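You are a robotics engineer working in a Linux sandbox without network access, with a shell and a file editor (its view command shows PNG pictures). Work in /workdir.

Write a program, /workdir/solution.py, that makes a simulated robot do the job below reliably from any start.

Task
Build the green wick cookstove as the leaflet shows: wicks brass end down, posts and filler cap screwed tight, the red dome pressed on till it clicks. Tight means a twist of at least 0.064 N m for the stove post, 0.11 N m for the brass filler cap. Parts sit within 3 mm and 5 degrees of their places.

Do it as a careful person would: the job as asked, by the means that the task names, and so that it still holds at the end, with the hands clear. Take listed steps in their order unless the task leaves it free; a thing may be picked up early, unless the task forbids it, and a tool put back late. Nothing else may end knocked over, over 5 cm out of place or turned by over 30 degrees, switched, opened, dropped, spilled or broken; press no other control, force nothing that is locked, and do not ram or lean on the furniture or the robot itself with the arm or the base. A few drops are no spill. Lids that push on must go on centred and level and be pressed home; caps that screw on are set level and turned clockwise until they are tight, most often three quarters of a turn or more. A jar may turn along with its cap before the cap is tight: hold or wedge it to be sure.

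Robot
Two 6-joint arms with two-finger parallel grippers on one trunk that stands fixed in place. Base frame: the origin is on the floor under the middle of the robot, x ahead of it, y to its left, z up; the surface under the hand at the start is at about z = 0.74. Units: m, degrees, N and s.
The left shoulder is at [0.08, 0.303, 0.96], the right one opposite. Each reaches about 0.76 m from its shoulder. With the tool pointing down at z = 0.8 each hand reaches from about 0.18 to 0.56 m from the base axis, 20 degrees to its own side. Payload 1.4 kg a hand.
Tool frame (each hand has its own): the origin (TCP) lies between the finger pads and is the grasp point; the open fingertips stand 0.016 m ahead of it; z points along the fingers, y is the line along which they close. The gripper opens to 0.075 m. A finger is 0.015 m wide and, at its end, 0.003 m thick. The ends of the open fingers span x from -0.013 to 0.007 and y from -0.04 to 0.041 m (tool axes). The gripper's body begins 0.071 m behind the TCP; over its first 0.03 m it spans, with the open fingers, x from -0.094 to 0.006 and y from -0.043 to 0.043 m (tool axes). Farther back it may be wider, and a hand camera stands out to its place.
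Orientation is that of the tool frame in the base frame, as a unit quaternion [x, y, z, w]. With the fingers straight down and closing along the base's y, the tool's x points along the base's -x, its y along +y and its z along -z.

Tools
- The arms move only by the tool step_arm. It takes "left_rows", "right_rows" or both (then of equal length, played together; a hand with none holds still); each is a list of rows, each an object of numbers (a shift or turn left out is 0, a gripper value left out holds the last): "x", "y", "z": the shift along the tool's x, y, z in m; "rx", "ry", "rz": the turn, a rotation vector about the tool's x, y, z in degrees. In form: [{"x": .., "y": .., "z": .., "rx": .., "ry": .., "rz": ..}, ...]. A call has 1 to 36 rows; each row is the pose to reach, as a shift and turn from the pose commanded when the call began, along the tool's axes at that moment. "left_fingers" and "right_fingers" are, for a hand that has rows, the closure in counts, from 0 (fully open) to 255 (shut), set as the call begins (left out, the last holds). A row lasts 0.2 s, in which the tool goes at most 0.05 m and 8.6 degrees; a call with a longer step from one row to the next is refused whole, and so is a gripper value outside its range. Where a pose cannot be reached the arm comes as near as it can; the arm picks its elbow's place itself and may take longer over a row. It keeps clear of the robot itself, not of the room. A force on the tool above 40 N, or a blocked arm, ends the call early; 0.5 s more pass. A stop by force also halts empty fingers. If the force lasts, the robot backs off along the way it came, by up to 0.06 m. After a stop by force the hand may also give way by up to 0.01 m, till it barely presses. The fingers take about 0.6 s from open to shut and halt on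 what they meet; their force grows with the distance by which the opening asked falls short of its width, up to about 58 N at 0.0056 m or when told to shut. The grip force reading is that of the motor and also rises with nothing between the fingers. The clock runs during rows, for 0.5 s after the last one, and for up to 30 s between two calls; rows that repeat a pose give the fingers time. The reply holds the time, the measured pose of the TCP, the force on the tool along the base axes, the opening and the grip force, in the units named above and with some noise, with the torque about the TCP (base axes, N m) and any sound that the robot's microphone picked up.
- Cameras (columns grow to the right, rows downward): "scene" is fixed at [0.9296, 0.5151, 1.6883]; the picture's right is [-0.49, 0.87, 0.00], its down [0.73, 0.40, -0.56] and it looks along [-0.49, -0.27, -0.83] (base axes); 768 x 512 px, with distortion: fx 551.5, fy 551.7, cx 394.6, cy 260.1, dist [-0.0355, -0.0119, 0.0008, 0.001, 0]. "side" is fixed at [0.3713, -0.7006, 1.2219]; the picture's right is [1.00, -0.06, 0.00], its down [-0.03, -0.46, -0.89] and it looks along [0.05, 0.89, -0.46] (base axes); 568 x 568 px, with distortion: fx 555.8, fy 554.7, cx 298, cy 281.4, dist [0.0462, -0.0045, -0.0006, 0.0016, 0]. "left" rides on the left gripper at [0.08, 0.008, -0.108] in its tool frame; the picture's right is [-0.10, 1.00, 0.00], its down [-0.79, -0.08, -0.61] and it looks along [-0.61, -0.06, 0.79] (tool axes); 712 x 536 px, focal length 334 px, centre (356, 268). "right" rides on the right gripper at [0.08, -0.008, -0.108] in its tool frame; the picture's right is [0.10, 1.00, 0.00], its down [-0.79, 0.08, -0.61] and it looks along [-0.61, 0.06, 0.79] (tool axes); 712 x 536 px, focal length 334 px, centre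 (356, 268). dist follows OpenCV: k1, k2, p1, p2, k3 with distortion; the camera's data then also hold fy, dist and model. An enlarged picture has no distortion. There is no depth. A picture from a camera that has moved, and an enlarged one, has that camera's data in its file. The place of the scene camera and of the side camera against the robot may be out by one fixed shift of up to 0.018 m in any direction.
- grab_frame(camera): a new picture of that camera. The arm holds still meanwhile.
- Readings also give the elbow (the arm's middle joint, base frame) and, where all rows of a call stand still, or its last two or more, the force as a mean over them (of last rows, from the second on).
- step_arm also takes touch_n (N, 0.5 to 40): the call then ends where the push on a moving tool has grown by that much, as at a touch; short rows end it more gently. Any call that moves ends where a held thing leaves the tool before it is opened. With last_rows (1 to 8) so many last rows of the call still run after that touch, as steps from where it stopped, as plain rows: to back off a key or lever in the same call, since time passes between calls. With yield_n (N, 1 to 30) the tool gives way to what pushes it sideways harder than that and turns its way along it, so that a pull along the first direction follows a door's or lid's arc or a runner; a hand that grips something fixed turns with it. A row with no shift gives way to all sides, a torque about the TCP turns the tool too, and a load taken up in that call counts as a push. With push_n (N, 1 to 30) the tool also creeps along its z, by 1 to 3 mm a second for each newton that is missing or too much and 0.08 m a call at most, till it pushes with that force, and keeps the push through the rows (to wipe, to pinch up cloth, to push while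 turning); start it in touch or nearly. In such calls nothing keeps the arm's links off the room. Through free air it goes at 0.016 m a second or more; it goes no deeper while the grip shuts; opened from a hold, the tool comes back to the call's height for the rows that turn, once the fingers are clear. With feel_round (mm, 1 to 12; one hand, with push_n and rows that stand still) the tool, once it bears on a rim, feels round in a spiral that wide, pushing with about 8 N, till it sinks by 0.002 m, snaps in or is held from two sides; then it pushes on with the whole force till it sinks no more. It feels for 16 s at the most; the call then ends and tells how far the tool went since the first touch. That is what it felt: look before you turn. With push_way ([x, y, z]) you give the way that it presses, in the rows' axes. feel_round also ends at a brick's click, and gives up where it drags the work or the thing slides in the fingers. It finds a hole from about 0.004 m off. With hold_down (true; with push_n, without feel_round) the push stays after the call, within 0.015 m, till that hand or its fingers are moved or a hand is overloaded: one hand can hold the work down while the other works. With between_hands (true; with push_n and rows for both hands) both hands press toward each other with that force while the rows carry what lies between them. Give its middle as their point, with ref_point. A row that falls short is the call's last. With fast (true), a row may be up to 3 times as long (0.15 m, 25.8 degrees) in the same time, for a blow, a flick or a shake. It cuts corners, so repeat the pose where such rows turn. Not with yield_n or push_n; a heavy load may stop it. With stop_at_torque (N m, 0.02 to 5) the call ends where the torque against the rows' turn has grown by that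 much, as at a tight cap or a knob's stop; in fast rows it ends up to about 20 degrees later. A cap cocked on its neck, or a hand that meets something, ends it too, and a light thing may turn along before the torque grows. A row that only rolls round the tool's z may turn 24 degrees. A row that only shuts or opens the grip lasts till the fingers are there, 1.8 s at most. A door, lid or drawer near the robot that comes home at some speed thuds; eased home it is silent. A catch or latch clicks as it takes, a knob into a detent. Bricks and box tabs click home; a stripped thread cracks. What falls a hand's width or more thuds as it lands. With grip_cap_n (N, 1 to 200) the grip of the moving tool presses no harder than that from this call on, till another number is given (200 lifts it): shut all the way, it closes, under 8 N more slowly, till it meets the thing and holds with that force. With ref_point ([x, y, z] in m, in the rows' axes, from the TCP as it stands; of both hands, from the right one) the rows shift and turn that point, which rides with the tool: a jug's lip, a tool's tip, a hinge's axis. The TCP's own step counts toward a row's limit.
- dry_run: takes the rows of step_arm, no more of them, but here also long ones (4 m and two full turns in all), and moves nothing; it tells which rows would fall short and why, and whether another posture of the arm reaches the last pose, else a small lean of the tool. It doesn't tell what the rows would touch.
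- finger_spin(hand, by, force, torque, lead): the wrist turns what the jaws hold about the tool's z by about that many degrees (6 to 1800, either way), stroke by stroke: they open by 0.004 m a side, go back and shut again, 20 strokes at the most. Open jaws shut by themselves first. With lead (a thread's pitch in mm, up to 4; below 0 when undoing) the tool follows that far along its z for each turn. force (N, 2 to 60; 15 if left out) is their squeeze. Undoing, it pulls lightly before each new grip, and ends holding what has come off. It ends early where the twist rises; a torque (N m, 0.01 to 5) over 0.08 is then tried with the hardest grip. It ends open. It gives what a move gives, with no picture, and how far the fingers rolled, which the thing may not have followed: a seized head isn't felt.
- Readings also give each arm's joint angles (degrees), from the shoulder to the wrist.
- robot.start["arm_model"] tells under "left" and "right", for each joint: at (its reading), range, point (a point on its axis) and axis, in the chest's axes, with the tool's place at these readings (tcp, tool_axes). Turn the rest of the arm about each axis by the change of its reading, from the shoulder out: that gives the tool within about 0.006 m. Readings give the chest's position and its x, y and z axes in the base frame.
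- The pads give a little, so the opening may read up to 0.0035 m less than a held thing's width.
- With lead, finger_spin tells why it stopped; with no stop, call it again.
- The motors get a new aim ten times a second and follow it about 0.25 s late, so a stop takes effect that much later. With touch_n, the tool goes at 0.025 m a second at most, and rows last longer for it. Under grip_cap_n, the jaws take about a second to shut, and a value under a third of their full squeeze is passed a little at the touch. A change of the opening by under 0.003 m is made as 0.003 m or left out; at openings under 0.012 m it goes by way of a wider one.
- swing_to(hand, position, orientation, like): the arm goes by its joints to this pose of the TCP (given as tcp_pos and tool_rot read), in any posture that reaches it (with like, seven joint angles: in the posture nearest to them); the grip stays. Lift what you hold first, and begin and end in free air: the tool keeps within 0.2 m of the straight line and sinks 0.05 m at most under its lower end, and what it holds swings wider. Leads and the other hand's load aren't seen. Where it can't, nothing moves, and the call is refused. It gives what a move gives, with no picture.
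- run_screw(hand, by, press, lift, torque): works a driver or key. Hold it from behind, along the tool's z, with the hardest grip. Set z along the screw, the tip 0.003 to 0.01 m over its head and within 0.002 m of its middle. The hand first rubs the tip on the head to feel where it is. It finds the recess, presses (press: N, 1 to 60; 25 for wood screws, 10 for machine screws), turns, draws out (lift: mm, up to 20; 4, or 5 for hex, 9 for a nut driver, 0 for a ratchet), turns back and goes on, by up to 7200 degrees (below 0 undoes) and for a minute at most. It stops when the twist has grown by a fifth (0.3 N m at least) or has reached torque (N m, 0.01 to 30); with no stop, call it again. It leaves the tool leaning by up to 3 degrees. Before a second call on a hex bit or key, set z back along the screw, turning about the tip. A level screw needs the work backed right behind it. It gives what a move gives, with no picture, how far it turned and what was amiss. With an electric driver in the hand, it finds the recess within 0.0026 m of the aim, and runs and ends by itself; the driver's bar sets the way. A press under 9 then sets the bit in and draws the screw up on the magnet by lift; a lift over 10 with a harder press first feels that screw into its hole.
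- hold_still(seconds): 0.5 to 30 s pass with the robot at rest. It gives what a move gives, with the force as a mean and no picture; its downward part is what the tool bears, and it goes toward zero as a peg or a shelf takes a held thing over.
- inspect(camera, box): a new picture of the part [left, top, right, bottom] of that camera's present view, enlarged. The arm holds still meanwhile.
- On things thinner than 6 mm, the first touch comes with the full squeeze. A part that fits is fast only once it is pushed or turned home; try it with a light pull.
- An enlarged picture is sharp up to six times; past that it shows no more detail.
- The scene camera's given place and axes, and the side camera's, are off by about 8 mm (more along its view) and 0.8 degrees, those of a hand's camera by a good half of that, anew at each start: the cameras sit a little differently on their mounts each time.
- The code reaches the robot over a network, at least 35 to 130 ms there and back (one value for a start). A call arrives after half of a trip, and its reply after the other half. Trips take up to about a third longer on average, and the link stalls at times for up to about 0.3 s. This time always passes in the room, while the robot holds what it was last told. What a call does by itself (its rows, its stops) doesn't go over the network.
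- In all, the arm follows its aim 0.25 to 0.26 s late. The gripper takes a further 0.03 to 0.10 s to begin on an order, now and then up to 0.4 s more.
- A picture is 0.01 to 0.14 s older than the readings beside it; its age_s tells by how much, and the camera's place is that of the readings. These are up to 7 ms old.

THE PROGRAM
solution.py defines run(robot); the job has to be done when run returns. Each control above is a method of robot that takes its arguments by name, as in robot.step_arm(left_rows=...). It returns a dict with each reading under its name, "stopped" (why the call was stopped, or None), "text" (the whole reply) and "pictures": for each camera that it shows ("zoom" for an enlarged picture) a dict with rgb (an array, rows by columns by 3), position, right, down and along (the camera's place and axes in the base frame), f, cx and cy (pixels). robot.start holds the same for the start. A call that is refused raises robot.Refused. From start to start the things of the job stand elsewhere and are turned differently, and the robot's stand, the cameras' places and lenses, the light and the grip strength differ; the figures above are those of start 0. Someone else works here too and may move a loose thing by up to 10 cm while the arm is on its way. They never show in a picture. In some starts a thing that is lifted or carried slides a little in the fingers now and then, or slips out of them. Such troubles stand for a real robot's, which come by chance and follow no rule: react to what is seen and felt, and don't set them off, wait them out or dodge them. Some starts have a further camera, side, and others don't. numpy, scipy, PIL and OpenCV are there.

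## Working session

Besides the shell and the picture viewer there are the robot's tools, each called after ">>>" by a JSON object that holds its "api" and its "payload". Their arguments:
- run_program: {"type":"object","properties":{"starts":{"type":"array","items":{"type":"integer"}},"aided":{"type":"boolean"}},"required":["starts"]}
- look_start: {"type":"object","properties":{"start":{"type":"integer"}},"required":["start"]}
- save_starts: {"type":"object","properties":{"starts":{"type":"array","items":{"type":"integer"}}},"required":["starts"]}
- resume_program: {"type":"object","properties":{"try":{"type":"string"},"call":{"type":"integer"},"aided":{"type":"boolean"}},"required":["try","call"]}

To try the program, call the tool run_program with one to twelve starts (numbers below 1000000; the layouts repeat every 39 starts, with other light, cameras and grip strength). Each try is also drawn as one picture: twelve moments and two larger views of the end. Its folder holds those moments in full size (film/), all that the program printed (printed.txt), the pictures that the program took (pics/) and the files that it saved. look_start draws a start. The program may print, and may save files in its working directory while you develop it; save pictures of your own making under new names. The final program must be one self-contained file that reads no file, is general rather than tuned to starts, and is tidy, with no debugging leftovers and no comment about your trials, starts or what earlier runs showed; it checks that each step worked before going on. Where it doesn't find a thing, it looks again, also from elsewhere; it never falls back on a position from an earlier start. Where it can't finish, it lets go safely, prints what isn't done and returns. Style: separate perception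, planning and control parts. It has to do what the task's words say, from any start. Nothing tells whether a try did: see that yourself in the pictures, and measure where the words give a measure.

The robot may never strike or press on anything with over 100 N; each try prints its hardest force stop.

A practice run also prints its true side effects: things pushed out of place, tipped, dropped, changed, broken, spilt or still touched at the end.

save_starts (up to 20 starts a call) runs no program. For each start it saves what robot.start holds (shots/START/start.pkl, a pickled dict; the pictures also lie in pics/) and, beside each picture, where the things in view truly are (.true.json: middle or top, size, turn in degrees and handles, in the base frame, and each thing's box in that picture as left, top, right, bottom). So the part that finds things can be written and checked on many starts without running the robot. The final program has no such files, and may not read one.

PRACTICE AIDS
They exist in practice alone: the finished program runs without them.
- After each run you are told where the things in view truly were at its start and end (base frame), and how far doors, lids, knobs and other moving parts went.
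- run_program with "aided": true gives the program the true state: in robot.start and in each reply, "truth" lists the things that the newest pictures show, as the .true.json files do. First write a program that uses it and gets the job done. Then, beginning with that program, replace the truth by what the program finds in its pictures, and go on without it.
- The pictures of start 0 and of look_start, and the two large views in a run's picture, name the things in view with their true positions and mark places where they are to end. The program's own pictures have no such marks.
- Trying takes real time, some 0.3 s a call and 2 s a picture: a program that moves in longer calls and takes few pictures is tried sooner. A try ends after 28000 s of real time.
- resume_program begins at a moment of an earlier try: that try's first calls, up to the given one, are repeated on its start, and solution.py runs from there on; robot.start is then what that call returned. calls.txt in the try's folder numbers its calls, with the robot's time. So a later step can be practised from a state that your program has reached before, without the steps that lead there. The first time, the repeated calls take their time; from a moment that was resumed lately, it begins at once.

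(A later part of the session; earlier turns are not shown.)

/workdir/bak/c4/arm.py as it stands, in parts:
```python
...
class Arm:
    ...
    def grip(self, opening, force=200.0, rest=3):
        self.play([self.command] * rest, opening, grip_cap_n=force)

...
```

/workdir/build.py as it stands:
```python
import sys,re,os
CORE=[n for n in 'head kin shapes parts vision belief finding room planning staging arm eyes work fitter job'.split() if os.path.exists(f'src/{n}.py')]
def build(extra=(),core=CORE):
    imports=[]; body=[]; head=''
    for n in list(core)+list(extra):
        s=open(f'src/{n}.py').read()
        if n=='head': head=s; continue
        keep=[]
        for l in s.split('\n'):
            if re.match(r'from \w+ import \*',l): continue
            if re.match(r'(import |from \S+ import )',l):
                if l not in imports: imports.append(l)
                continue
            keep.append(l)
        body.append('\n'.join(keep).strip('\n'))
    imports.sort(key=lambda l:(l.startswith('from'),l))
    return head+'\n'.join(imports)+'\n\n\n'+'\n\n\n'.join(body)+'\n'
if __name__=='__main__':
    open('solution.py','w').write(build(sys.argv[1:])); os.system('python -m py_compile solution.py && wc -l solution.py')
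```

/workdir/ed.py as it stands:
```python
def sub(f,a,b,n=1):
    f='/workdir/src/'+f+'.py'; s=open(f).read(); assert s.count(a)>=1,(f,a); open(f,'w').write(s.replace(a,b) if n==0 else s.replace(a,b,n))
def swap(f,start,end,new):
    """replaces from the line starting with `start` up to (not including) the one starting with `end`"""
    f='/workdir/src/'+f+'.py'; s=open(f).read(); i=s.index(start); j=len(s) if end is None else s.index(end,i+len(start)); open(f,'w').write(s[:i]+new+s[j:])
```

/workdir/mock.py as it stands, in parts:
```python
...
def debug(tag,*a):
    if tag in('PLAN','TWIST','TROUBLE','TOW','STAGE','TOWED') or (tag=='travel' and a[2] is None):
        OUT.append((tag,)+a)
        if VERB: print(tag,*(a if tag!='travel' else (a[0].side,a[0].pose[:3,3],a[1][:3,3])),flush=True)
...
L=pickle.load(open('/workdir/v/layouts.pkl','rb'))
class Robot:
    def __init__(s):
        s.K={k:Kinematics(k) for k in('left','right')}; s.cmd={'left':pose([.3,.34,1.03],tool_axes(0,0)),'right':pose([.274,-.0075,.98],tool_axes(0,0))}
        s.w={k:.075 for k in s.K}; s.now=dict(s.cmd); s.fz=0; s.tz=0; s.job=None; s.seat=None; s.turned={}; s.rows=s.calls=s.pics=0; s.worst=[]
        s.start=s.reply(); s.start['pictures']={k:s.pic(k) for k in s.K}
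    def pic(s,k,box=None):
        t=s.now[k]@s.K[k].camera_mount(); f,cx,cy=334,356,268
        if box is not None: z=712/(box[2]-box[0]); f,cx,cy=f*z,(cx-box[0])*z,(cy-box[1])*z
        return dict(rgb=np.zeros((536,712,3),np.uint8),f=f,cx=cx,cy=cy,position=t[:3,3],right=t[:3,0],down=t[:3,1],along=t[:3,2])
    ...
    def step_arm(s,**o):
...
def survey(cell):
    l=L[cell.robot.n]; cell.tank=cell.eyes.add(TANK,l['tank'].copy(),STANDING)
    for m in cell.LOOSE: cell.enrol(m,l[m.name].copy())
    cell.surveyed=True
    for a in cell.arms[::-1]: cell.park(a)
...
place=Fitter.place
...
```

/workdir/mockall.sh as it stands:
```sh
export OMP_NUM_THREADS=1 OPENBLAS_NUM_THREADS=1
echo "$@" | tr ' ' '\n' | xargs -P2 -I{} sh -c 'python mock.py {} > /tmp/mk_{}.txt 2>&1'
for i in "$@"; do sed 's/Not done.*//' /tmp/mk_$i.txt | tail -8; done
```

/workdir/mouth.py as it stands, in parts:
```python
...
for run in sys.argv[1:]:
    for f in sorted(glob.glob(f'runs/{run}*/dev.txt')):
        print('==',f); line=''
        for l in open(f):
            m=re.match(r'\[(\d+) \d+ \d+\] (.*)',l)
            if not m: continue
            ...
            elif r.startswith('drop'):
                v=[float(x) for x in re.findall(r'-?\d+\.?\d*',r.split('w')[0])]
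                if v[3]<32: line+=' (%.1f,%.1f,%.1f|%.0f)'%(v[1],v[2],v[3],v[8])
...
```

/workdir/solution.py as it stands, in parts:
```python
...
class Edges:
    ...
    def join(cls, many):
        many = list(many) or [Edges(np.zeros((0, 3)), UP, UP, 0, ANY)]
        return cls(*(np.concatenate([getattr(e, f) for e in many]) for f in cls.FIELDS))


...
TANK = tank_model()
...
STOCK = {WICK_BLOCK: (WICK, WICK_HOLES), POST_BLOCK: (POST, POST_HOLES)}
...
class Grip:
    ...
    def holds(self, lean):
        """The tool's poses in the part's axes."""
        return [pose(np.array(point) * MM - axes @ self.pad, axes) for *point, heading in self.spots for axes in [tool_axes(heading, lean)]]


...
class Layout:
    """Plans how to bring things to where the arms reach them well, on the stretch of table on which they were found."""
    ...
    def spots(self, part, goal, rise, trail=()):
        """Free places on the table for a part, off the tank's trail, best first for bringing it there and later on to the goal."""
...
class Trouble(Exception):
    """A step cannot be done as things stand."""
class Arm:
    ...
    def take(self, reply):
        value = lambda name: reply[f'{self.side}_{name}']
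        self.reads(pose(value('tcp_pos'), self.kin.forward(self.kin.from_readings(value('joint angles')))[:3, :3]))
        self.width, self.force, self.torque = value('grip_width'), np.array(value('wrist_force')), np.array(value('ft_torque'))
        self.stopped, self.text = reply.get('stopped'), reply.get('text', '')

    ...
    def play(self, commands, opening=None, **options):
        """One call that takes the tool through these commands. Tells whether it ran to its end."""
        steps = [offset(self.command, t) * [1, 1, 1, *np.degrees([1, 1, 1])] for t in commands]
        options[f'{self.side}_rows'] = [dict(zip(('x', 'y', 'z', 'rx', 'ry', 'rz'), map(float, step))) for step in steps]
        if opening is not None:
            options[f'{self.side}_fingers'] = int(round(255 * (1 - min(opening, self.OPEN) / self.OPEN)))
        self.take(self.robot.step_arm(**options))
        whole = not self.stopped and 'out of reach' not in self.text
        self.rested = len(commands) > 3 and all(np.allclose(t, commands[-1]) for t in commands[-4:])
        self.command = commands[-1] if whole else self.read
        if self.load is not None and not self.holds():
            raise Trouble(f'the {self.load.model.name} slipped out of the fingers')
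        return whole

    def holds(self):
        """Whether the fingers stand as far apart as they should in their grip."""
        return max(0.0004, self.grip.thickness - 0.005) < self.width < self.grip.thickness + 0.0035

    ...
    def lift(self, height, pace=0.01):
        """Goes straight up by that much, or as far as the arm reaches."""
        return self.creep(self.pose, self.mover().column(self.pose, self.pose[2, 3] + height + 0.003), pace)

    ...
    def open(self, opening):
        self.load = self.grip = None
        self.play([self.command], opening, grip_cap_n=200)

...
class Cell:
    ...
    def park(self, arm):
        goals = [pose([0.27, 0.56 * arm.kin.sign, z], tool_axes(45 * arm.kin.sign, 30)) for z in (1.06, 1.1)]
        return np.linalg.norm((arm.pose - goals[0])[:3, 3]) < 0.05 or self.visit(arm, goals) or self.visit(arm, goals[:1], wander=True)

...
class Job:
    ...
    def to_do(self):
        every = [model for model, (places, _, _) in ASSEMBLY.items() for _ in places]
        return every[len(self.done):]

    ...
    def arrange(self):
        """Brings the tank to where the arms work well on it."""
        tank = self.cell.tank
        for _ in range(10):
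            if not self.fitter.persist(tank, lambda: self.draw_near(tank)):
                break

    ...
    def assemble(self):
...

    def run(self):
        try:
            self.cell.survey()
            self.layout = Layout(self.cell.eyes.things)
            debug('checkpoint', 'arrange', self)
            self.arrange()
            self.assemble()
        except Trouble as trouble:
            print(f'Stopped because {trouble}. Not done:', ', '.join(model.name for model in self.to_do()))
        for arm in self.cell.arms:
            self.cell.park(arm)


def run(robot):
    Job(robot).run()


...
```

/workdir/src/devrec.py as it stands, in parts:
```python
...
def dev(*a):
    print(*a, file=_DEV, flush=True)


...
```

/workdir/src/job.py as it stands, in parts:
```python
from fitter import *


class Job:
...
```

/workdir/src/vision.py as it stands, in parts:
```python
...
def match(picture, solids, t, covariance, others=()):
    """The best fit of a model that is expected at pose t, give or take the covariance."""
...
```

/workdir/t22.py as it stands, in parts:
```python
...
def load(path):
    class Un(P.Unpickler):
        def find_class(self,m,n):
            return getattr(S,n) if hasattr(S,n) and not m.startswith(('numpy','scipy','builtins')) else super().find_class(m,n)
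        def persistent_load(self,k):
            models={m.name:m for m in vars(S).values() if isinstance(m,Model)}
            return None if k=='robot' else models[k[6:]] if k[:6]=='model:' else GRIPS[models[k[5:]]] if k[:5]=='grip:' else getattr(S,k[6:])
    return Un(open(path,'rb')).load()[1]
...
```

```bash
cd /workdir && python - <<'EOF'
from ed import *
swap('job','    def run(self):','def run(robot)','''    def set_aside(self, arm):
        """Puts down what the hand still holds: back into its block, or on a free spot of the table."""
        part = arm.load
        homes = [part.seat] if part.seat and part.seat.parent.model in STOCK else []
        for seat in homes + self.layout.spots(part, part.pose, 0.03):
            with suppress(Trouble):
                if arm.load is part:
                    self.fitter.place(arm, seat)

    def finish(self):
        """Leaves both hands empty, open and clear of the work."""
        for arm in self.cell.arms:
            if arm.load is not None and arm.load.model is not TANK and arm.holds():
                self.set_aside(arm)
            with suppress(Trouble):
                if arm.grip is not None:
                    arm.open(arm.grip.opening)
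                    arm.lift(0.05)
                self.cell.park(arm)

    def run(self):
        try:
            self.cell.survey()
            self.layout = Layout(self.cell.eyes.things)
            debug('checkpoint', 'arrange', self)
            self.arrange()
            self.assemble()
        except Trouble as trouble:
            print(f'Stopped because {trouble}. Not done:', ', '.join(model.name for model in self.to_do()))
        self.finish()


''')
sub('job','from fitter import *\n','from fitter import *\nfrom contextlib import suppress\n')
sub('arm','''        self.take(self.robot.step_arm(**options))
''','''        try:
            self.take(self.robot.step_arm(**options))
        except self.robot.Refused as refusal:
            raise Trouble(f'the {self.side} arm refused a move ({refusal})')
''')
open('src/head.py','w').write('''"""Builds the wick cookstove as its leaflet shows, with two arms and their hand cameras.

The file has four parts:
  geometry    poses, the arm's kinematics and the shapes of all things
  perception  fits those shapes to the edges in the pictures and keeps a Kalman filter over things, arms and cameras
  planning    chooses grips, routes and places, and where to tow the tank so that the arms reach all of it
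  control     moves the arms, fits one part after another and checks each of them

Lengths are in metres and angles in degrees, unless a comment says mm.
"""
''')
s=open('build.py').read()
s=s.replace('''        body.append('\\n'.join(keep).strip('\\n'))''','''        if not extra and strip: keep=[l for l in keep if not l.strip().startswith('debug(')]
        title=PARTS.get(n)
        body.append(('# %s %s\\n\\n'%(title,'-'*(117-len(title))) if title else '')+'\\n'.join(keep).strip('\\n'))''')
s=s.replace('def build(extra=(),core=CORE):','PARTS=dict(kin="Geometry",vision="Perception",room="Planning",arm="Control")\ndef build(extra=(),core=CORE,strip=False):').replace('build(sys.argv[1:])','build(sys.argv[1:],strip=True)')
open('build.py','w').write(s)
EOF
sed -i 's/    def __init__(s):\n        s.K/XX/' mock.py && sed -i 's/^class Robot:/class Robot:\n    Refused=KeyboardInterrupt/' mock.py
python build.py && grep -c debug solution.py; python build.py devrec exp0; time sh mockall.sh 31 21
```

```text
2152 solution.py
0
2294 solution.py
Stopped because no arm can take the pot ring to its place. 
31 done 17 tank 524 159 -1 in 87 tow t31t27p43p27 stage sdspp lean spL16/L20 doR36/L24 caR32 wi24 iL36 oL68/L24 poR32/L16/R32/L32/R32 shL36 twist 14/69 14/120 34/70 14/120 calls 841 pics 270 1168s cpu 53
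      4 x TROUBLE no arm can take the pot ring to its place
21 done 18 tank 518 138 -107 in 92 tow t23p51 stage ssps lean spL24/L24 doR32 caL24 wi24 iL20 oL48/L32 poR28/L16/L40/R28 shL48/L32 riL40 twist 29/120 14/120 34/55 14/120 calls 811 pics 270 1126s cpu 40
real	0m53.036s
user	1m31.730s
sys	0m0.587s
```

```bash
cd /workdir && mkdir -p /tmp/mk && cp -r src build.py mock.py /tmp/mk/ && cd /tmp/mk && (OMP_NUM_THREADS=1 OPENBLAS_NUM_THREADS=1 nohup nice -n 19 python mock.py $(seq 0 38) > /tmp/mk/all.txt 2>&1 &)
```

```text
(no output)
```

>>> {"api": "run_program", "payload": {"starts": [3,4], "aided": true}}

```text
start 3: the program ran to its end; ended at 1336 s after 1031 calls; force stops 0; side effects: none; picture: runs/029_start3/film.png
truly, at the start (base frame, m): green stove tank middle [0.547, 0.158, 0.792], turned -91.0 degrees; stove wick middle [0.426, 0.43, 0.783], turned -102.0 degrees; stove wick middle [0.419, 0.395, 0.783], turned -102.0 degrees; stove wick middle [0.412, 0.359, 0.783], turned -102.0 degrees; stove wick middle [0.404, 0.324, 0.783], turned -102.0 degrees; stove wick middle [0.466, 0.422, 0.783], turned -102.0 degrees; stove wick middle [0.458, 0.386, 0.783], turned -102.0 degrees; stove wick middle [0.451, 0.351, 0.783], turned -102.0 degrees; stove wick middle [0.443, 0.316, 0.783], turned -102.0 degrees; inner burner sleeve middle [0.442, 0.505, 0.772], turned 75.0 degrees; outer burner sleeve middle [0.637, 0.569, 0.78], turned -32.0 degrees; green heat shield middle [0.58, 0.375, 0.787], turned -87.0 degrees; flame spreader middle [0.378, 0.235, 0.754], turned -96.0 degrees; black pot ring middle [0.583, -0.172, 0.752], turned -115.0 degrees; stove post middle [0.391, -0.129, 0.826], turned -97.0 degrees; stove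 post middle [0.386, -0.173, 0.826], turned -97.0 degrees
truly, at the end (base frame, m): green stove tank middle [0.438, 0.018, 0.792], turned -98.0 degrees; stove wick middle [0.456, 0.05, 0.83], turned -158.0 degrees; stove wick middle [0.473, 0.028, 0.83], turned -138.0 degrees; stove wick middle [0.447, -0.018, 0.83], turned -158.0 degrees; stove wick middle [0.469, -0.001, 0.83], turned -148.0 degrees; stove wick middle [0.406, 0.038, 0.83], turned -158.0 degrees; stove wick middle [0.429, 0.054, 0.83], turned -137.0 degrees; stove wick middle [0.402, 0.009, 0.83], turned -148.0 degrees; stove wick middle [0.419, -0.013, 0.83], turned -119.0 degrees; inner burner sleeve middle [0.438, 0.019, 0.867], turned 17.0 degrees; outer burner sleeve middle [0.437, 0.018, 0.875], turned -95.0 degrees; green heat shield middle [0.437, 0.019, 0.882], turned -117.0 degrees; flame spreader middle [0.438, 0.019, 0.906], turned -124.0 degrees; black pot ring middle [0.438, 0.019, 0.95], turned -98.0 degrees; stove post middle [0.383, -0.051, 0.873], turned -79.0 degrees; stove post middle [0.405, 0.1, 0.873], turned -79.0 degrees

start 4: the program ran to its end; ended at 713 s after 593 calls; force stops 0; side effects: none; picture: runs/029_start4/film.png
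truly, at the start (base frame, m): green stove tank middle [0.535, 0.05, 0.792], turned -90.0 degrees; stove wick middle [0.372, 0.344, 0.783], turned -73.0 degrees; stove wick middle [0.382, 0.31, 0.783], turned -73.0 degrees; stove wick middle [0.393, 0.275, 0.783], turned -73.0 degrees; stove wick middle [0.403, 0.241, 0.783], turned -73.0 degrees; stove wick middle [0.41, 0.356, 0.783], turned -73.0 degrees; stove wick middle [0.421, 0.321, 0.783], turned -73.0 degrees; stove wick middle [0.431, 0.287, 0.783], turned -73.0 degrees; stove wick middle [0.442, 0.252, 0.783], turned -73.0 degrees; inner burner sleeve middle [0.416, 0.457, 0.772], turned 171.0 degrees; outer burner sleeve middle [0.531, 0.533, 0.78], turned 160.0 degrees; green heat shield middle [0.577, 0.25, 0.787], turned -79.0 degrees; flame spreader middle [0.371, 0.069, 0.754], turned 83.0 degrees; black pot ring middle [0.643, -0.263, 0.752], turned 174.0 degrees; stove post middle [0.411, -0.227, 0.826], turned -88.0 degrees; stove post middle [0.412, -0.272, 0.826], turned -88.0 degrees
truly, at the end (base frame, m): green stove tank middle [0.454, 0.019, 0.792], turned -120.0 degrees; stove wick middle [0.477, -0.01, 0.83], turned -120.0 degrees; stove wick middle [0.491, 0.014, 0.83], turned -110.0 degrees; stove wick middle [0.45, -0.017, 0.83], turned -110.0 degrees; stove wick middle [0.484, 0.042, 0.83], turned -100.0 degrees; stove wick middle [0.426, -0.003, 0.83], turned -110.0 degrees; stove wick middle [0.459, 0.056, 0.83], turned -120.0 degrees; stove wick middle [0.418, 0.024, 0.83], turned -91.0 degrees; stove wick middle [0.432, 0.049, 0.83], turned -121.0 degrees; inner burner sleeve middle [0.455, 0.02, 0.867], turned 120.0 degrees; outer burner sleeve middle [0.455, 0.02,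 0.875], turned 84.0 degrees; green heat shield middle [0.577, 0.25, 0.787], turned -79.0 degrees; flame spreader middle [0.455, 0.02, 0.906], turned 78.0 degrees; black pot ring middle [0.643, -0.263, 0.752], turned 174.0 degrees; stove post middle [0.411, -0.227, 0.826], turned -88.0 degrees; stove post middle [0.455, 0.107, 0.876], turned -40.0 degrees
Traceback (most recent call last):
  File "solution.py", line 2008, in persist
    return action()
  File "solution.py", line 2065, in <lambda>
    self.persist(part, lambda: self.tighten(part, seat))
                               ~~~~~~~~~~~~^^^^^^^^^^^^
  File "solution.py", line 2044, in tighten
    self.close_in(arm, part, grip, inv(part.pose) @ at(now))
    ~~~~~~~~~~~~~^^^^^^^^^^^^^^^^^^^^^^^^^^^^^^^^^^^^^^^^^^^
  File "solution.py", line 1810, in close_in
    raise Unseen(base if fits[part].good else part)
<run_path>.Unseen: the post is not where it should be

During handling of the above exception, another exception occurred:

Traceback (most recent call last):
  File "solution.py", line 2286, in run
    test(robot)
    ~~~~^^^^^^^
  File "solution.py", line 2294, in test
    Job(robot).run()
    ~~~~~~~~~~~~~~^^
  File "solution.py", line 2175, in run
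    self.assemble()
    ~~~~~~~~~~~~~^^
  File "solution.py", line 2145, in assemble
    self.fitter.fit(part, seat)
    ~~~~~~~~~~~~~~~^^^^^^^^^^^^
  File "solution.py", line 2065, in fit
    self.persist(part, lambda: self.tighten(part, seat))
    ~~~~~~~~~~~~^^^^^^^^^^^^^^^^^^^^^^^^^^^^^^^^^^^^^^^^
  File "solution.py", line 2012, in persist
    self.recover(part, trouble)
    ~~~~~~~~~~~~^^^^^^^^^^^^^^^
  File "solution.py", line 2002, in recover
    self.cell.find_again(trouble.thing)
    ~~~~~~~~~~~~~~~~~~~~^^^^^^^^^^^^^^^
  File "solution.py", line 1750, in find_again
    place = self.hunt(thing.model, [last] + sorted(self.LOOKOUTS, key=lambda spot: np.linalg.norm(spot - last)),
  File "solution.py", line 1742, in hunt
    place = self.eyes.search([self.eyes.view(arm)], model, spot[:2] - 0.22, spot[:2] + 0.22, **options)
  File "solution.py", line 1604, in search
    offers = sorted(((likeness, t, view) for view in views for likeness, t in propose(view, MARKS[model], low, high)
  File "solution.py", line 1604, in <genexpr>
    offers = sorted(((likeness, t, view) for view in views for likeness, t in propose(view, MARKS[model], low, high)
                                                                                            ~~~~~^^^^^^^
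KeyError: <<run_path>.Model object at 0x7fd687f056d0>
```

```bash
cd /workdir; cat > rep.py <<'EOF'
import sys,re,glob
# compact report of runs: python rep.py 029 ...
for run in sys.argv[1:]:
    for d in sorted(glob.glob(f'runs/{run}*')):
        print('==',d,open(d+'/printed.txt').read()[-300:].strip()); line=''; scr=''; low={}
        for l in open(d+'/dev.txt'):
            m=re.match(r'\[(\d+) \d+ \d+\] (.*)',l)
            if not m: continue
            n,r=m.groups()
            if r.startswith('PLAN'): line+=' |%s %s'%(n,r[5:].replace('right','R').replace('left','L'))
            elif r.startswith('obs'):
                k=re.match(r'obs (.*) f\d+ score ([\d.-]+) n(\d+)',r)
                if float(k[2])<.5 and int(k[3])>25: line+=' ?%s:%s'%(k[1].split()[-1][:3],k[2][1:])
            elif r.startswith('twists'): scr=scr[-24:]+r[7:]
            elif r.startswith('screwed'): last=r
            elif r.startswith('SEATED'):
                v=re.findall(r'-?\d+\.?\d*',r)
                line+=' -> %s'%' '.join('%.1f'%float(x) for x in v)+('' if 'True' in r else ' UNSEEN')
                if scr: line+=' '+last+scr; scr=''
                if 'wick' not in r or len(line)>200: print(line); line=''
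            elif re.match('TROUBLE|WIDE|TWIST|STOPPED|FOUND|NO R|TOW|STAGE|HOP|SLIP|LYING',r): line+=' [%s %s]'%(n,r[:150].replace('array',''))
        print(line)
EOF
python rep.py 029; cat /tmp/mk/all.txt | sed 's/Not done.*//' | cut -c1-220
```

```text
== runs/029_start3 
 [30 STAGE red dome [0.54 0.51]] |30 red dome L 0.56 20 -40 -> 0.6 0.1 0.9
 [59 STAGE filler cap [0.38 0.61]] |59 filler cap L 0.4 16 -30 -> 1.5 0.5 1.0
 [87 TOW tank left [ 76. -44.] 19 [(([0.54, 0.16]), -91), (([0.44, 0.02]), -97)]] [103 FOUND AGAIN tank [436.33  20.  ] [434.39  18.19]] [103 TOWED [-0.74  0.34  0.    0.    0.   -0.5 ] [0.44 0.02] -98] |103 red dome L 2.39 24 10 ?dom:.32 ?dom:.42 -> 0.2 0.0 0.7
 |142 filler cap L 0.75 20 40 -> 0.9 -0.1 0.2
 [175 TWIST filler cap left 34 0.020629165080756538 120.0] -> 0.2 0.3 0.1 screwed 747 [0.22 0.26 0.08][0.05][0.06][0.03][0.22][0.18 0.29 0.22]
 |236 wick L 0.33 20 9 -> 0.6 -0.0 0.1 |271 wick L 0.38 20 9 -> 0.5 -0.0 0.2 |299 wick L 0.45 20 19 -> 0.4 -0.1 0.2 |328 wick L 0.44 16 -1 -> 0.7 -0.1 0.1 |359 wick L 0.44 16 19 -> 0.5 0.1 0.1 |388 wick L 0.29 16 9 -> 0.2 -0.1 0.3
 |423 wick L 0.35 20 9 -> 0.3 -0.0 0.1 |454 wick L 0.25 16 19 -> 0.4 -0.1 0.2 |482 inner sleeve L 0.09 16 30 ?sle:.03 [486 TROUBLE the inner sleeve is not where it should be] [489 FOUND AGAIN inner sleeve [519.82 505.96] [440.15 513.64]] |489 inner sleeve L 0.12 20 20 -> 0.9 0.1 0.4
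 |519 flame spreader L 0.15 16 -10 -> 0.1 -0.3 0.1
 |548 outer sleeve L 2.27 40 10 -> 0.2 -0.4 0.1
 |581 post R 0.95 32 14 -> 0.3 -0.5 0.2
 [621 TWIST post left 34 0.1 110.0] -> 0.5 -0.6 0.4 screwed 1119 [ 0.56 -0.49  0.45]1][0.04][0.12 0.27 0.26][0.15 0.19 0.19]
 |731 post R 0.51 24 25 -> 0.2 -0.1 0.1
 [770 TWIST post left 14 0.1 120.0] ?pos:.49 -> 0.4 -0.7 0.2 screwed 1103 [ 0.4  -0.64  0.22]0.02][0.05][-0.02][0.11][0.12 0.18 0.21]
 |845 post R 0.06 16 24 -> 0.2 -0.5 0.1
 [877 TWIST post left 14 0.1 120.0] -> 0.4 -0.4 0.1 screwed 1103 [ 0.37 -0.88  0.11][0.03][0.04][0.03][0.11][0.13 0.19 0.18]
 |953 heat shield L 0.83 28 20 [962 TROUBLE the heat shield slipped out of the fingers] [966 FOUND AGAIN heat shield [565.49 388.43] [570.62 383.1 ]] |966 heat shield L 0.82 28 20 -> 0.9 -0.6 0.2
 |996 pot ring R 1.65 36 35 -> 0.5 -0.7 0.1

== runs/029_start4 line 1604, in <genexpr>
    offers = sorted(((likeness, t, view) for view in views for likeness, t in propose(view, MARKS[model], low, high)
                                                                                            ~~~~~^^^^^^^
KeyError: <<run_path>.Model object at 0x7fd687f056d0>
 [31 STAGE flame spreader [0.52 0.39]] |31 flame spreader L 0.1 16 -40 -> 0.5 0.3 0.5
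 [61 TOW tank left [ 76. -44.] 23 [(([0.53, 0.05]), -91), (([0.44, 0.01]), -123)]] [80 FOUND AGAIN tank [441.81  11.83] [442.99   5.11]] [80 TOWED [-4.3   3.3   0.    0.    0.    2.62] [0.44 0.01] -120] |80 red dome R 1.26 24 20 -> 0.0 -0.2 0.3
 |116 filler cap R 1.53 24 20 -> 0.2 0.6 0.5
 [146 TWIST filler cap left 29 0.02097341150176346 120.0] -> 0.1 0.6 0.2 screwed 749 [0.07 0.5  0.24]][0.06][0.01][0.02][0.2][0.14 0.28 0.31]
 |212 wick L 0.44 24 6 -> 0.3 -0.1 0.2 |245 wick L 0.45 20 6 -> 0.3 -0.1 0.1 |277 wick L 0.53 20 -4 -> 0.4 -0.1 0.3 |307 wick L 0.53 20 -14 -> 0.4 0.0 0.2 |337 wick L 0.38 16 6 -> 0.5 -0.1 0.1 |367 wick L 0.33 16 6 -> 0.4 -0.1 0.2
 |396 wick L 0.39 20 -4 -> 0.2 -0.2 0.1 |427 wick L 0.37 16 -4 -> 0.5 -0.0 0.1 |454 inner sleeve L 0.12 20 20 -> 1.1 0.0 0.3
 |485 flame spreader L 0.19 20 10 -> 1.2 -0.5 0.0
 |516 outer sleeve L 0.57 24 20 [526 WIDE outer sleeve 0.45] -> 0.9 -0.3 0.3
 |550 post R 1.01 32 1 -> 0.3 0.1 0.2
 [583 TWIST post left 14 0.1 120.0] ?pos:.43 ?pos:.46 [589 TROUBLE the post is not where it should be]
 0 done 18 tank 426 69 -65 in 143 tow t23 stage dc lean doR16/R24 caL16/L24 wi20 iL16 spL16 oL24 poL28/L20/R16 shL24 riR20 twist 29/120 14/120 14/120 14/120 calls 677 pics 239 983s cpu 29
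 1 done 18 tank 420 -18 -100 in 138 tow t27 stage c lean caL16/L20 doR24 wi20 iL20 spL20 oL28 poR24/R20/R16 shL28 riR16 twist 29/120 24/120 14/120 14/120 calls 677 pics 230 995s cpu 27
 2 done 18 tank 481 52 -80 in 98 tow t27 stage dc lean doR16/R24 caL16/L20 wi24 iL40 spL20 oL28 poL40/R28/R20 shL40 riR28 twist 29/120 44/120 14/120 14/120 calls 683 pics 239 988s cpu 29
 3 done 18 tank 446 38 -155 in 100 tow t35 stage dc lean doL16/L24 caL20/L20 wi20 iL16 spL16 oL40 poR40/R20/R16 shL28 riR20 twist 29/120 14/120 14/120 14/120 calls 678 pics 239 1001s cpu 31
 4 done 18 tank 435 30 -129 in 95 tow t23 stage s lean spL16/L16 doR24 caR24 wi20 iL16 oL20 poR32/R24/R16 shL24 riR20 twist 29/120 14/120 24/120 14/120 calls 655 pics 230 960s cpu 32
 5 done 18 tank 416 71 -103 in 141 tow t23 stage sr lean spL16/L16 doR20 caL20 wi16 iL16 oL20 poR32/R32/R16 shL20 riR12/L28 twist 29/90 19/120 14/120 14/120 calls 680 pics 241 974s cpu 34
 6 done 18 tank 444 155 145 in 114 tow t19 stage sdcr lean spL20/L20 doL16/L20 caL16/L12 wi16 iL16 oL28 poL20/L20/L16 shL24 riR28/L24 twist 14/80 14/120 14/120 14/120 calls 730 pics 260 1045s cpu 41
 7 done 18 tank 473 111 -91 in 102 tow t23p35 stage sdcpr lean spL20/L20 doR16/R24 caR20/R24 wi20 iL16 oL20 poR20/L24/L40/R20 shL28 riR20/L40 twist 29/120 29/120 14/120 14/120 calls 761 pics 268 1081s cpu 55
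 8 done 18 tank 498 82 -124 in 71 tow t27p23 stage sdcss lean spL16/L20 doL16/L20 caL20/L20 wi24 iL24 oL48/L24 poL44/L36/R20 shL52/L32 riR44 twist 29/120 14/120 49/90 14/120 calls 788 pics 271 1131s cpu 57
 9 done 18 tank 469 32 -148 in 94 tow t27 stage s lean spL16/L20 doR20 caR24 wi24 iL20 oL24 poR44/R24/R16 shL32 riR24 twist 29/120 14/120 24/120 14/120 calls 682 pics 230 990s cpu 34
10 done 18 tank 427 97 -180 in 144 tow t19 stage c lean caL20/L24 doR20 wi20 iL16 spL16 oL24 poL36/R24/R20 shL20 riR28 twist 29/120 14/120 14/120 14/120 calls 655 pics 230 967s cpu 33
11 done 18 tank 414 55 -96 in 128 tow t27 stage s lean spR16/R20 doR24 caL20 wi20 iL16 oL20 poR32/R28/R16 shL24 riR36 twist 24/75 19/120 14/120 14/120 calls 672 pics 234 973s cpu 30
12 done 18 tank 446 50 -76 in 116 tow t27 stage sd lean spR16/R24 doR8/R28 caL24 wi20 iL16 oL28 poL32/R24/R16 shL36 riR24 twist 29/120 24/120 14/120 14/120 calls 701 pics 239 1024s cpu 33
13 done 18 tank 473 106 -128 in 91 tow t23 stage scsp lean spR20/L24 caR16/L20 doR36 wi20 iL16 oL48/L20 poR20/L16/R36/R20 shL40 riR36 twist 29/119 14/120 29/90 14/120 calls 751 pics 260 1072s cpu 38
14 done 18 tank 506 114 -166 in 82 tow t23t23t23p27 stage dcs lean doL16/L24 caL20/L24 wi24 iL20 spL20 oL52/L24 poL36/R32/L24 shL44 riR36 twist 29/120 24/120 34/120 14/120 calls 760 pics 254 1115s cpu 37
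15 done 18 tank 417 45 -176 in 140 tow t19 stage dc lean doL16/L24 caR16/L24 wi20 iL16 spL16 oL28 poL32/R20/R16 shL24 riR16 twist 29/120 14/120 14/120 14/120 calls 675 pics 239 985s cpu 32
16 done 18 tank 521 55 -77 in 82 tow t27p31 stage sdcp lean spL24/L24 doR20/R32 caL16/L24 wi28 iL24 oL44 poR20/L36/R36/R20 shL36 riR32 twist 29/120 49/100 14/120 19/120 calls 782 pics 262 1113s cpu 33
17 done 18 tank 415 32 -66 in 146 tow t23 stage dc lean doR16/R12 caR16/R20 wi20 iL16 spR20 oL32 poL32/R20/R16 shL24 riR16 twist 29/120 14/120 14/120 14/120 calls 694 pics 239 1013s cpu 30
18 done 18 tank 445 70 148 in 113 tow t15 stage sdc lean spL16/L16 doR24/R24 caL16/L8 wi20 iL16 oL24 poL36/L24/R16 shL24 riR28 twist 14/70 29/120 14/120 14/120 calls 716 pics 252 1031s cpu 32
19 done 18 tank 447 59 -157 in 113 tow t27 stage s lean spL16/L16 doR16 caL28 wi20 iL16 oL20 poR44/R20/R20 shL28 riR20 twist 29/120 14/120 14/120 14/120 calls 669 pics 230 982s cpu 28
20 done 18 tank 417 54 59 in 133 tow t23 stage sdc lean spR16/R20 doL16/L24 caR16/R24 wi20 iL16 oL20 poR36/R20/R16 shL24 riR24 twist 14/75 14/120 14/120 14/120 calls 730 pics 252 1048s cpu 33
21 done 18 tank 518 138 -107 in 92 tow t23p51 stage ssps lean spL24/L24 doR32 caL24 wi24 iL20 oL48/L32 poR28/L16/L40/R28 shL48/L32 riL40 twist 29/120 14/120 34/55 14/120 calls 811 pics 270 1126s cpu 41
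22 done 18 tank 475 108 -145 in 95 tow t35p27 stage ssp lean spL16/L16 doR20 caL20 wi20 iL20 oL72/L20 poR24/L16/R32/R24 shL24 riR32 twist 29/120 14/120 24/100 14/120 calls 726 pics 251 1052s cpu 35
23 done 18 tank 424 46 -167 in 102 tow t23 stage sds lean spL16/L16 doR20/R20 caL20 wi20 iL16 oL48/L20 poR40/R16/R16 shL24 riR16 twist 29/120 14/120 14/120 14/120 calls 687 pics 248 1000s cpu 36
24 done 18 tank 446 -31 -119 in 101 tow t27 stage dc lean doL16/L28 caL16/L20 wi28 iL20 spR20 oL28 poR24/R20/R16 shL36 riR20 twist 29/120 14/120 19/120 14/120 calls 705 pics 239 1032s cpu 34
25 done 18 tank 465 100 -90 in 88 tow t23p23 stage sdp lean spL16/L16 doR24/R24 caR24 wi20 iL20 oL40 poR20/L24/R36/R20 shL24 riL44 twist 29/120 29/120 14/120 14/120 calls 718 pics 250 1031s cpu 36
Stopped because there is no way for the right arm. 
26 done 15 tank 431 124 -114 in 110 tow t19 stage sdc lean spL16/L16 doR16/R24 caL20/L20 wi20 iL16 oL36 poL28/L24/R20 twist 29/120 14/120 14/120 calls 606 pics 212 846s cpu 70
      4 x TROUBLE there is no way for the right arm
27 done 18 tank 455 143 -110 in 131 tow t19p23 stage c lean caL20/L20 doR36 wi20 iL16 spL16 oL28 poL24/L24/L16 shL36 riL36 twist 29/120 14/120 19/120 14/120 calls 675 pics 232 983s cpu 31
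28 done 18 tank 430 55 -90 in 146 tow t19 stage dc lean doL24/R20 caL16/L20 wi20 iL16 spL16 oL28 poL32/L24/R16 shL24 riR24 twist 29/120 24/120 14/120 14/120 calls 681 pics 239 992s cpu 33
29 done 18 tank 433 57 -109 in 106 tow t19 stage dc lean doL24/R20 caR16/R24 wi20 iL16 spL16 oL24 poR32/L24/R16 shL24 riR40 twist 29/120 14/120 24/110 14/120 calls 685 pics 239 996s cpu 36
30 done 18 tank 416 64 -93 in 157 tow t27 stage s lean spL20/L20 doR20 caL20 wi20 iL16 oL20 poR32/L24/R16 shL20 riR24 twist 24/75 14/120 14/120 14/120 calls 669 pics 233 956s cpu 37
Stopped because no arm can take the pot ring to its place. 
31 done 17 tank 524 159 -1 in 87 tow t31t27p43p27 stage sdspp lean spL16/L20 doR36/L24 caR32 wi24 iL36 oL68/L24 poR32/L16/R32/L32/R32 shL36 twist 14/69 14/120 34/70 14/120 calls 841 pics 270 1168s cpu 69
      4 x TROUBLE no arm can take the pot ring to its place
32 done 18 tank 415 39 -56 in 134 tow t23 stage dc lean doL24/R16 caL16/L24 wi20 iL16 spL16 oL36 poL32/R16/R16 shL24 riR16 twist 29/120 14/120 14/120 14/120 calls 681 pics 239 994s cpu 38
33 done 18 tank 416 5 -108 in 148 tow t19 stage  lean doR20 caL20 wi20 iL16 spL16 oL20 poR24/R24/R16 shL24 riR24 twist 29/120 24/120 14/120 14/120 calls 639 pics 221 939s cpu 31
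34 done 18 tank 482 229 -101 in 106 tow t19p51p15 stage ss lean spL20/L20 doR40 caL28 wi20 iL20 oL64/L20 poL28/L24/L16 shL28 riL28 twist 29/120 14/120 19/120 14/120 calls 715 pics 244 1057s cpu 46
Stopped because there is no way for the right arm. 
35 done 14 tank 480 31 -147 in 94 tow t27 stage s lean spL20/L20 doR20 caL24 wi24 iL20 oL36 poR44/R24 twist 29/120 14/120 calls 491 pics 170 652s cpu 71
      4 x TROUBLE there is no way for the right arm
36 done 18 tank 415 12 -131 in 141 tow t19 stage s lean spL16/L16 doR8 caL20 wi20 iL16 oL20 poR28/R20/R16 shL24 riR16 twist 29/120 14/120 14/120 14/120 calls 655 pics 230 952s cpu 35
37 done 18 tank 442 61 -60 in 164 tow t27 stage c lean caL16/L24 doL20 wi20 iL16 spL16 oL24 poL20/L16/R16 shL28 riR20 twist 14/40 14/120 14/120 14/120 calls 719 pics 242 1009s cpu 32
38 done 18 tank 438 90 -88 in 103 tow t23 stage sdcs lean spL20/L20 doR20/R24 caR16/L20 wi20 iL16 oL56/L20 poR40/R32/R16 shL20 riR32 twist 29/120 19/120 14/120 14/120 calls 722 pics 257 1045s cpu 44
```

View /workdir/runs/029_start3/film.png

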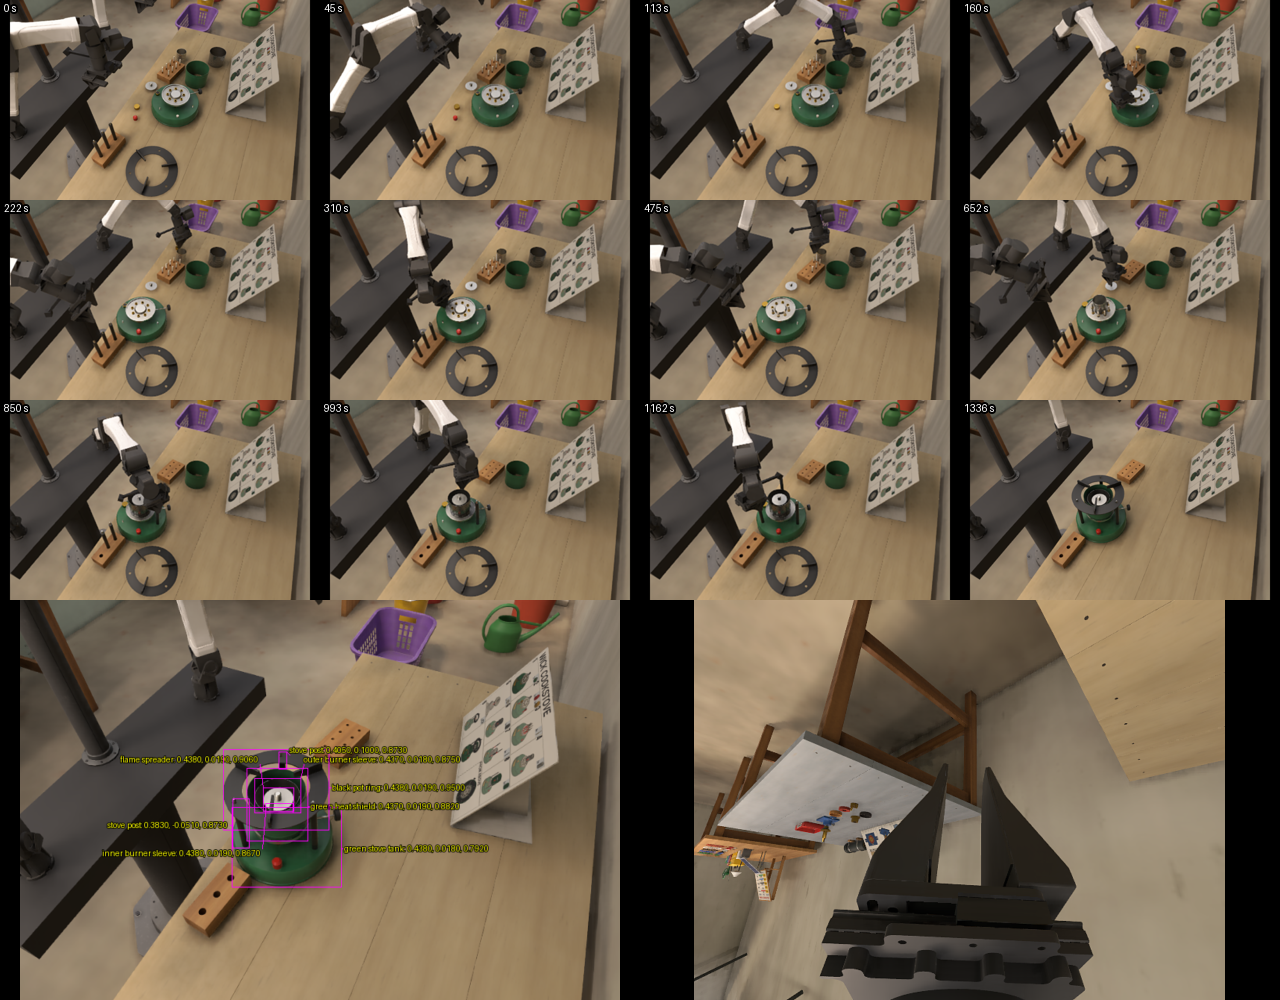

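```bash
cd /workdir && tail -1 runs/029_start3/dev.txt | cut -c1-60; sed -n '/TWIST post/,$p' runs/029_start4/dev.txt | cut -c1-200 | head -20; cat show.py | head -50; grep -B12 -A3 "slipped" runs/029_start3/dev.txt | cut -c1-250
```

```text
[1029 157 2866] truth [('green stove tank', [0.438, 0.018, 0
[583 114 1490] TWIST post left 14 0.1 120.0
[587 115 1502] obs tank f764 score 0.68 n379 [ 1.76 -1.14  0.1  -0.12  0.05 -0.19]
[587 115 1502] obs post f764 score 0.43 n167 [ 0.84  0.44 -0.86 -0.05 -0.4   0.  ]
[589 115 1507] obs post f947 score 0.46 n223 [-1.11  0.4  -1.1  -0.14 -0.29 -0.1 ]
[589 115 1507] TROUBLE the post is not where it should be
# show.py RUN n1 n2 ... : draws the fits of the pictures of the looks that ended at these calls
from dv import *
from parts import *
import parts
M={m.name:m for m in vars(parts).values() if isinstance(m,Model)}
run=sys.argv[1]; log=pickle.load(open(run+'/log.pkl','rb')); files={}
for f in glob.glob(run+'/pics/*.json'):
    d=json.load(open(f)); files[(tuple(d['position']),tuple(d['along']),d['f'],d['cx'],d['age_s'])]=f.replace('.json','.png')
O=[]; last={}
for n,k,r,p in log:
    if p:
        d=list(p.values())[0]; last[k['camera']]=(d,files.get((tuple(d['position']),tuple(d['along']),d['f'],d['cx'],d['age_s'])))
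    if n=='note' and k=='observe': O.append(dict(r,file=min(last.values(),key=lambda x:np.linalg.norm(x[0]['position']-r['camera'][:3,3]))[1]))
ims=[]
for n in sys.argv[2:]:
    A=[o for o in O if o['n']==int(n)]
    for f in sorted({o['file'] for o in A}):
        L=[o for o in A if o['file']==f]; p=Picture(loadpic(f))
        ims.append(draw(p,[visible_edges(p,M[o['name']].solids,o['fit'],[(M[u['name']].solids,u['fit']) for u in L if u is not o],gap=5) for o in L],1))
        print(n,f,[(o['name'],round(float(o['score']),2)) for o in L])
w=min(2,len(ims)); ims+=[0*ims[0]]*(-len(ims)%w)
Image.fromarray(np.vstack([np.hstack(ims[i:i+w]) for i in range(0,len(ims),w)])).save('v/m.png')
[953 147 2729] obs tank f843 score 0.76 n156 [ 0.37  2.55 -0.12  0.36 -0.62  0.19]
[953 147 2729] obs tank f828 score 0.72 n339 [ 2.45  1.09 -2.88 -0.19 -0.06 -0.13]
[953 147 2729] obs post f843 score 0.68 n182 [-3.55 -2.14  0.02 -0.26  0.32  0.43]
[953 147 2729] obs post f828 score 0.76 n149 [-1.5   0.11 -2.05  0.33  0.16 -0.39]
[953 147 2729] SEATED post True [ 0.4  -0.4   0.13]
[953 147 2729] truth [('green stove tank', [0.438, 0.018, 0.792], -98.0, 0), ('stove post', [0.383, -0.051, 0.873], -79.0, 0), ('stove post', [0.405, 0.1, 0.873], -79.0, 0)]
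CHECKPOINT heat shield 953
[953 148 2730] PLAN heat shield left 0.83 28 20
[955 148 2735] obs heat shield f673 score 0.70 n500 [-5.22 -2.16 -1.74  0.43  0.7  -0.06]
[957 148 2738] obs heat shield f583 score 0.66 n446 [-0.8   0.25  0.57  0.05  0.1   0.02]
[960 148 2740] at grip w13.7 F [1.1 0.7 1. ] T [ 0.01  0.03 -0.05] [ 0.54  0.21  0.48 -0.17  0.05  0.16]  
[961 148 2742] gripped w0.8 F [-1.2 -0.1  0.2] T [-0.04  0.08  0.04] [ 1.9  -1.25 -0.99 -0.16 -0.44 -0.35]  
[962 148 2744] TROUBLE the heat shield slipped out of the fingers
[966 148 2749] search heat shield 0.57 0.78 (565 388) | 0.27 0.61 (566 389)
[966 148 2749] FOUND AGAIN heat shield [565.49 388.43] [570.62 383.1 ]
[966 149 2750] PLAN heat shield left 0.82 28 20
```

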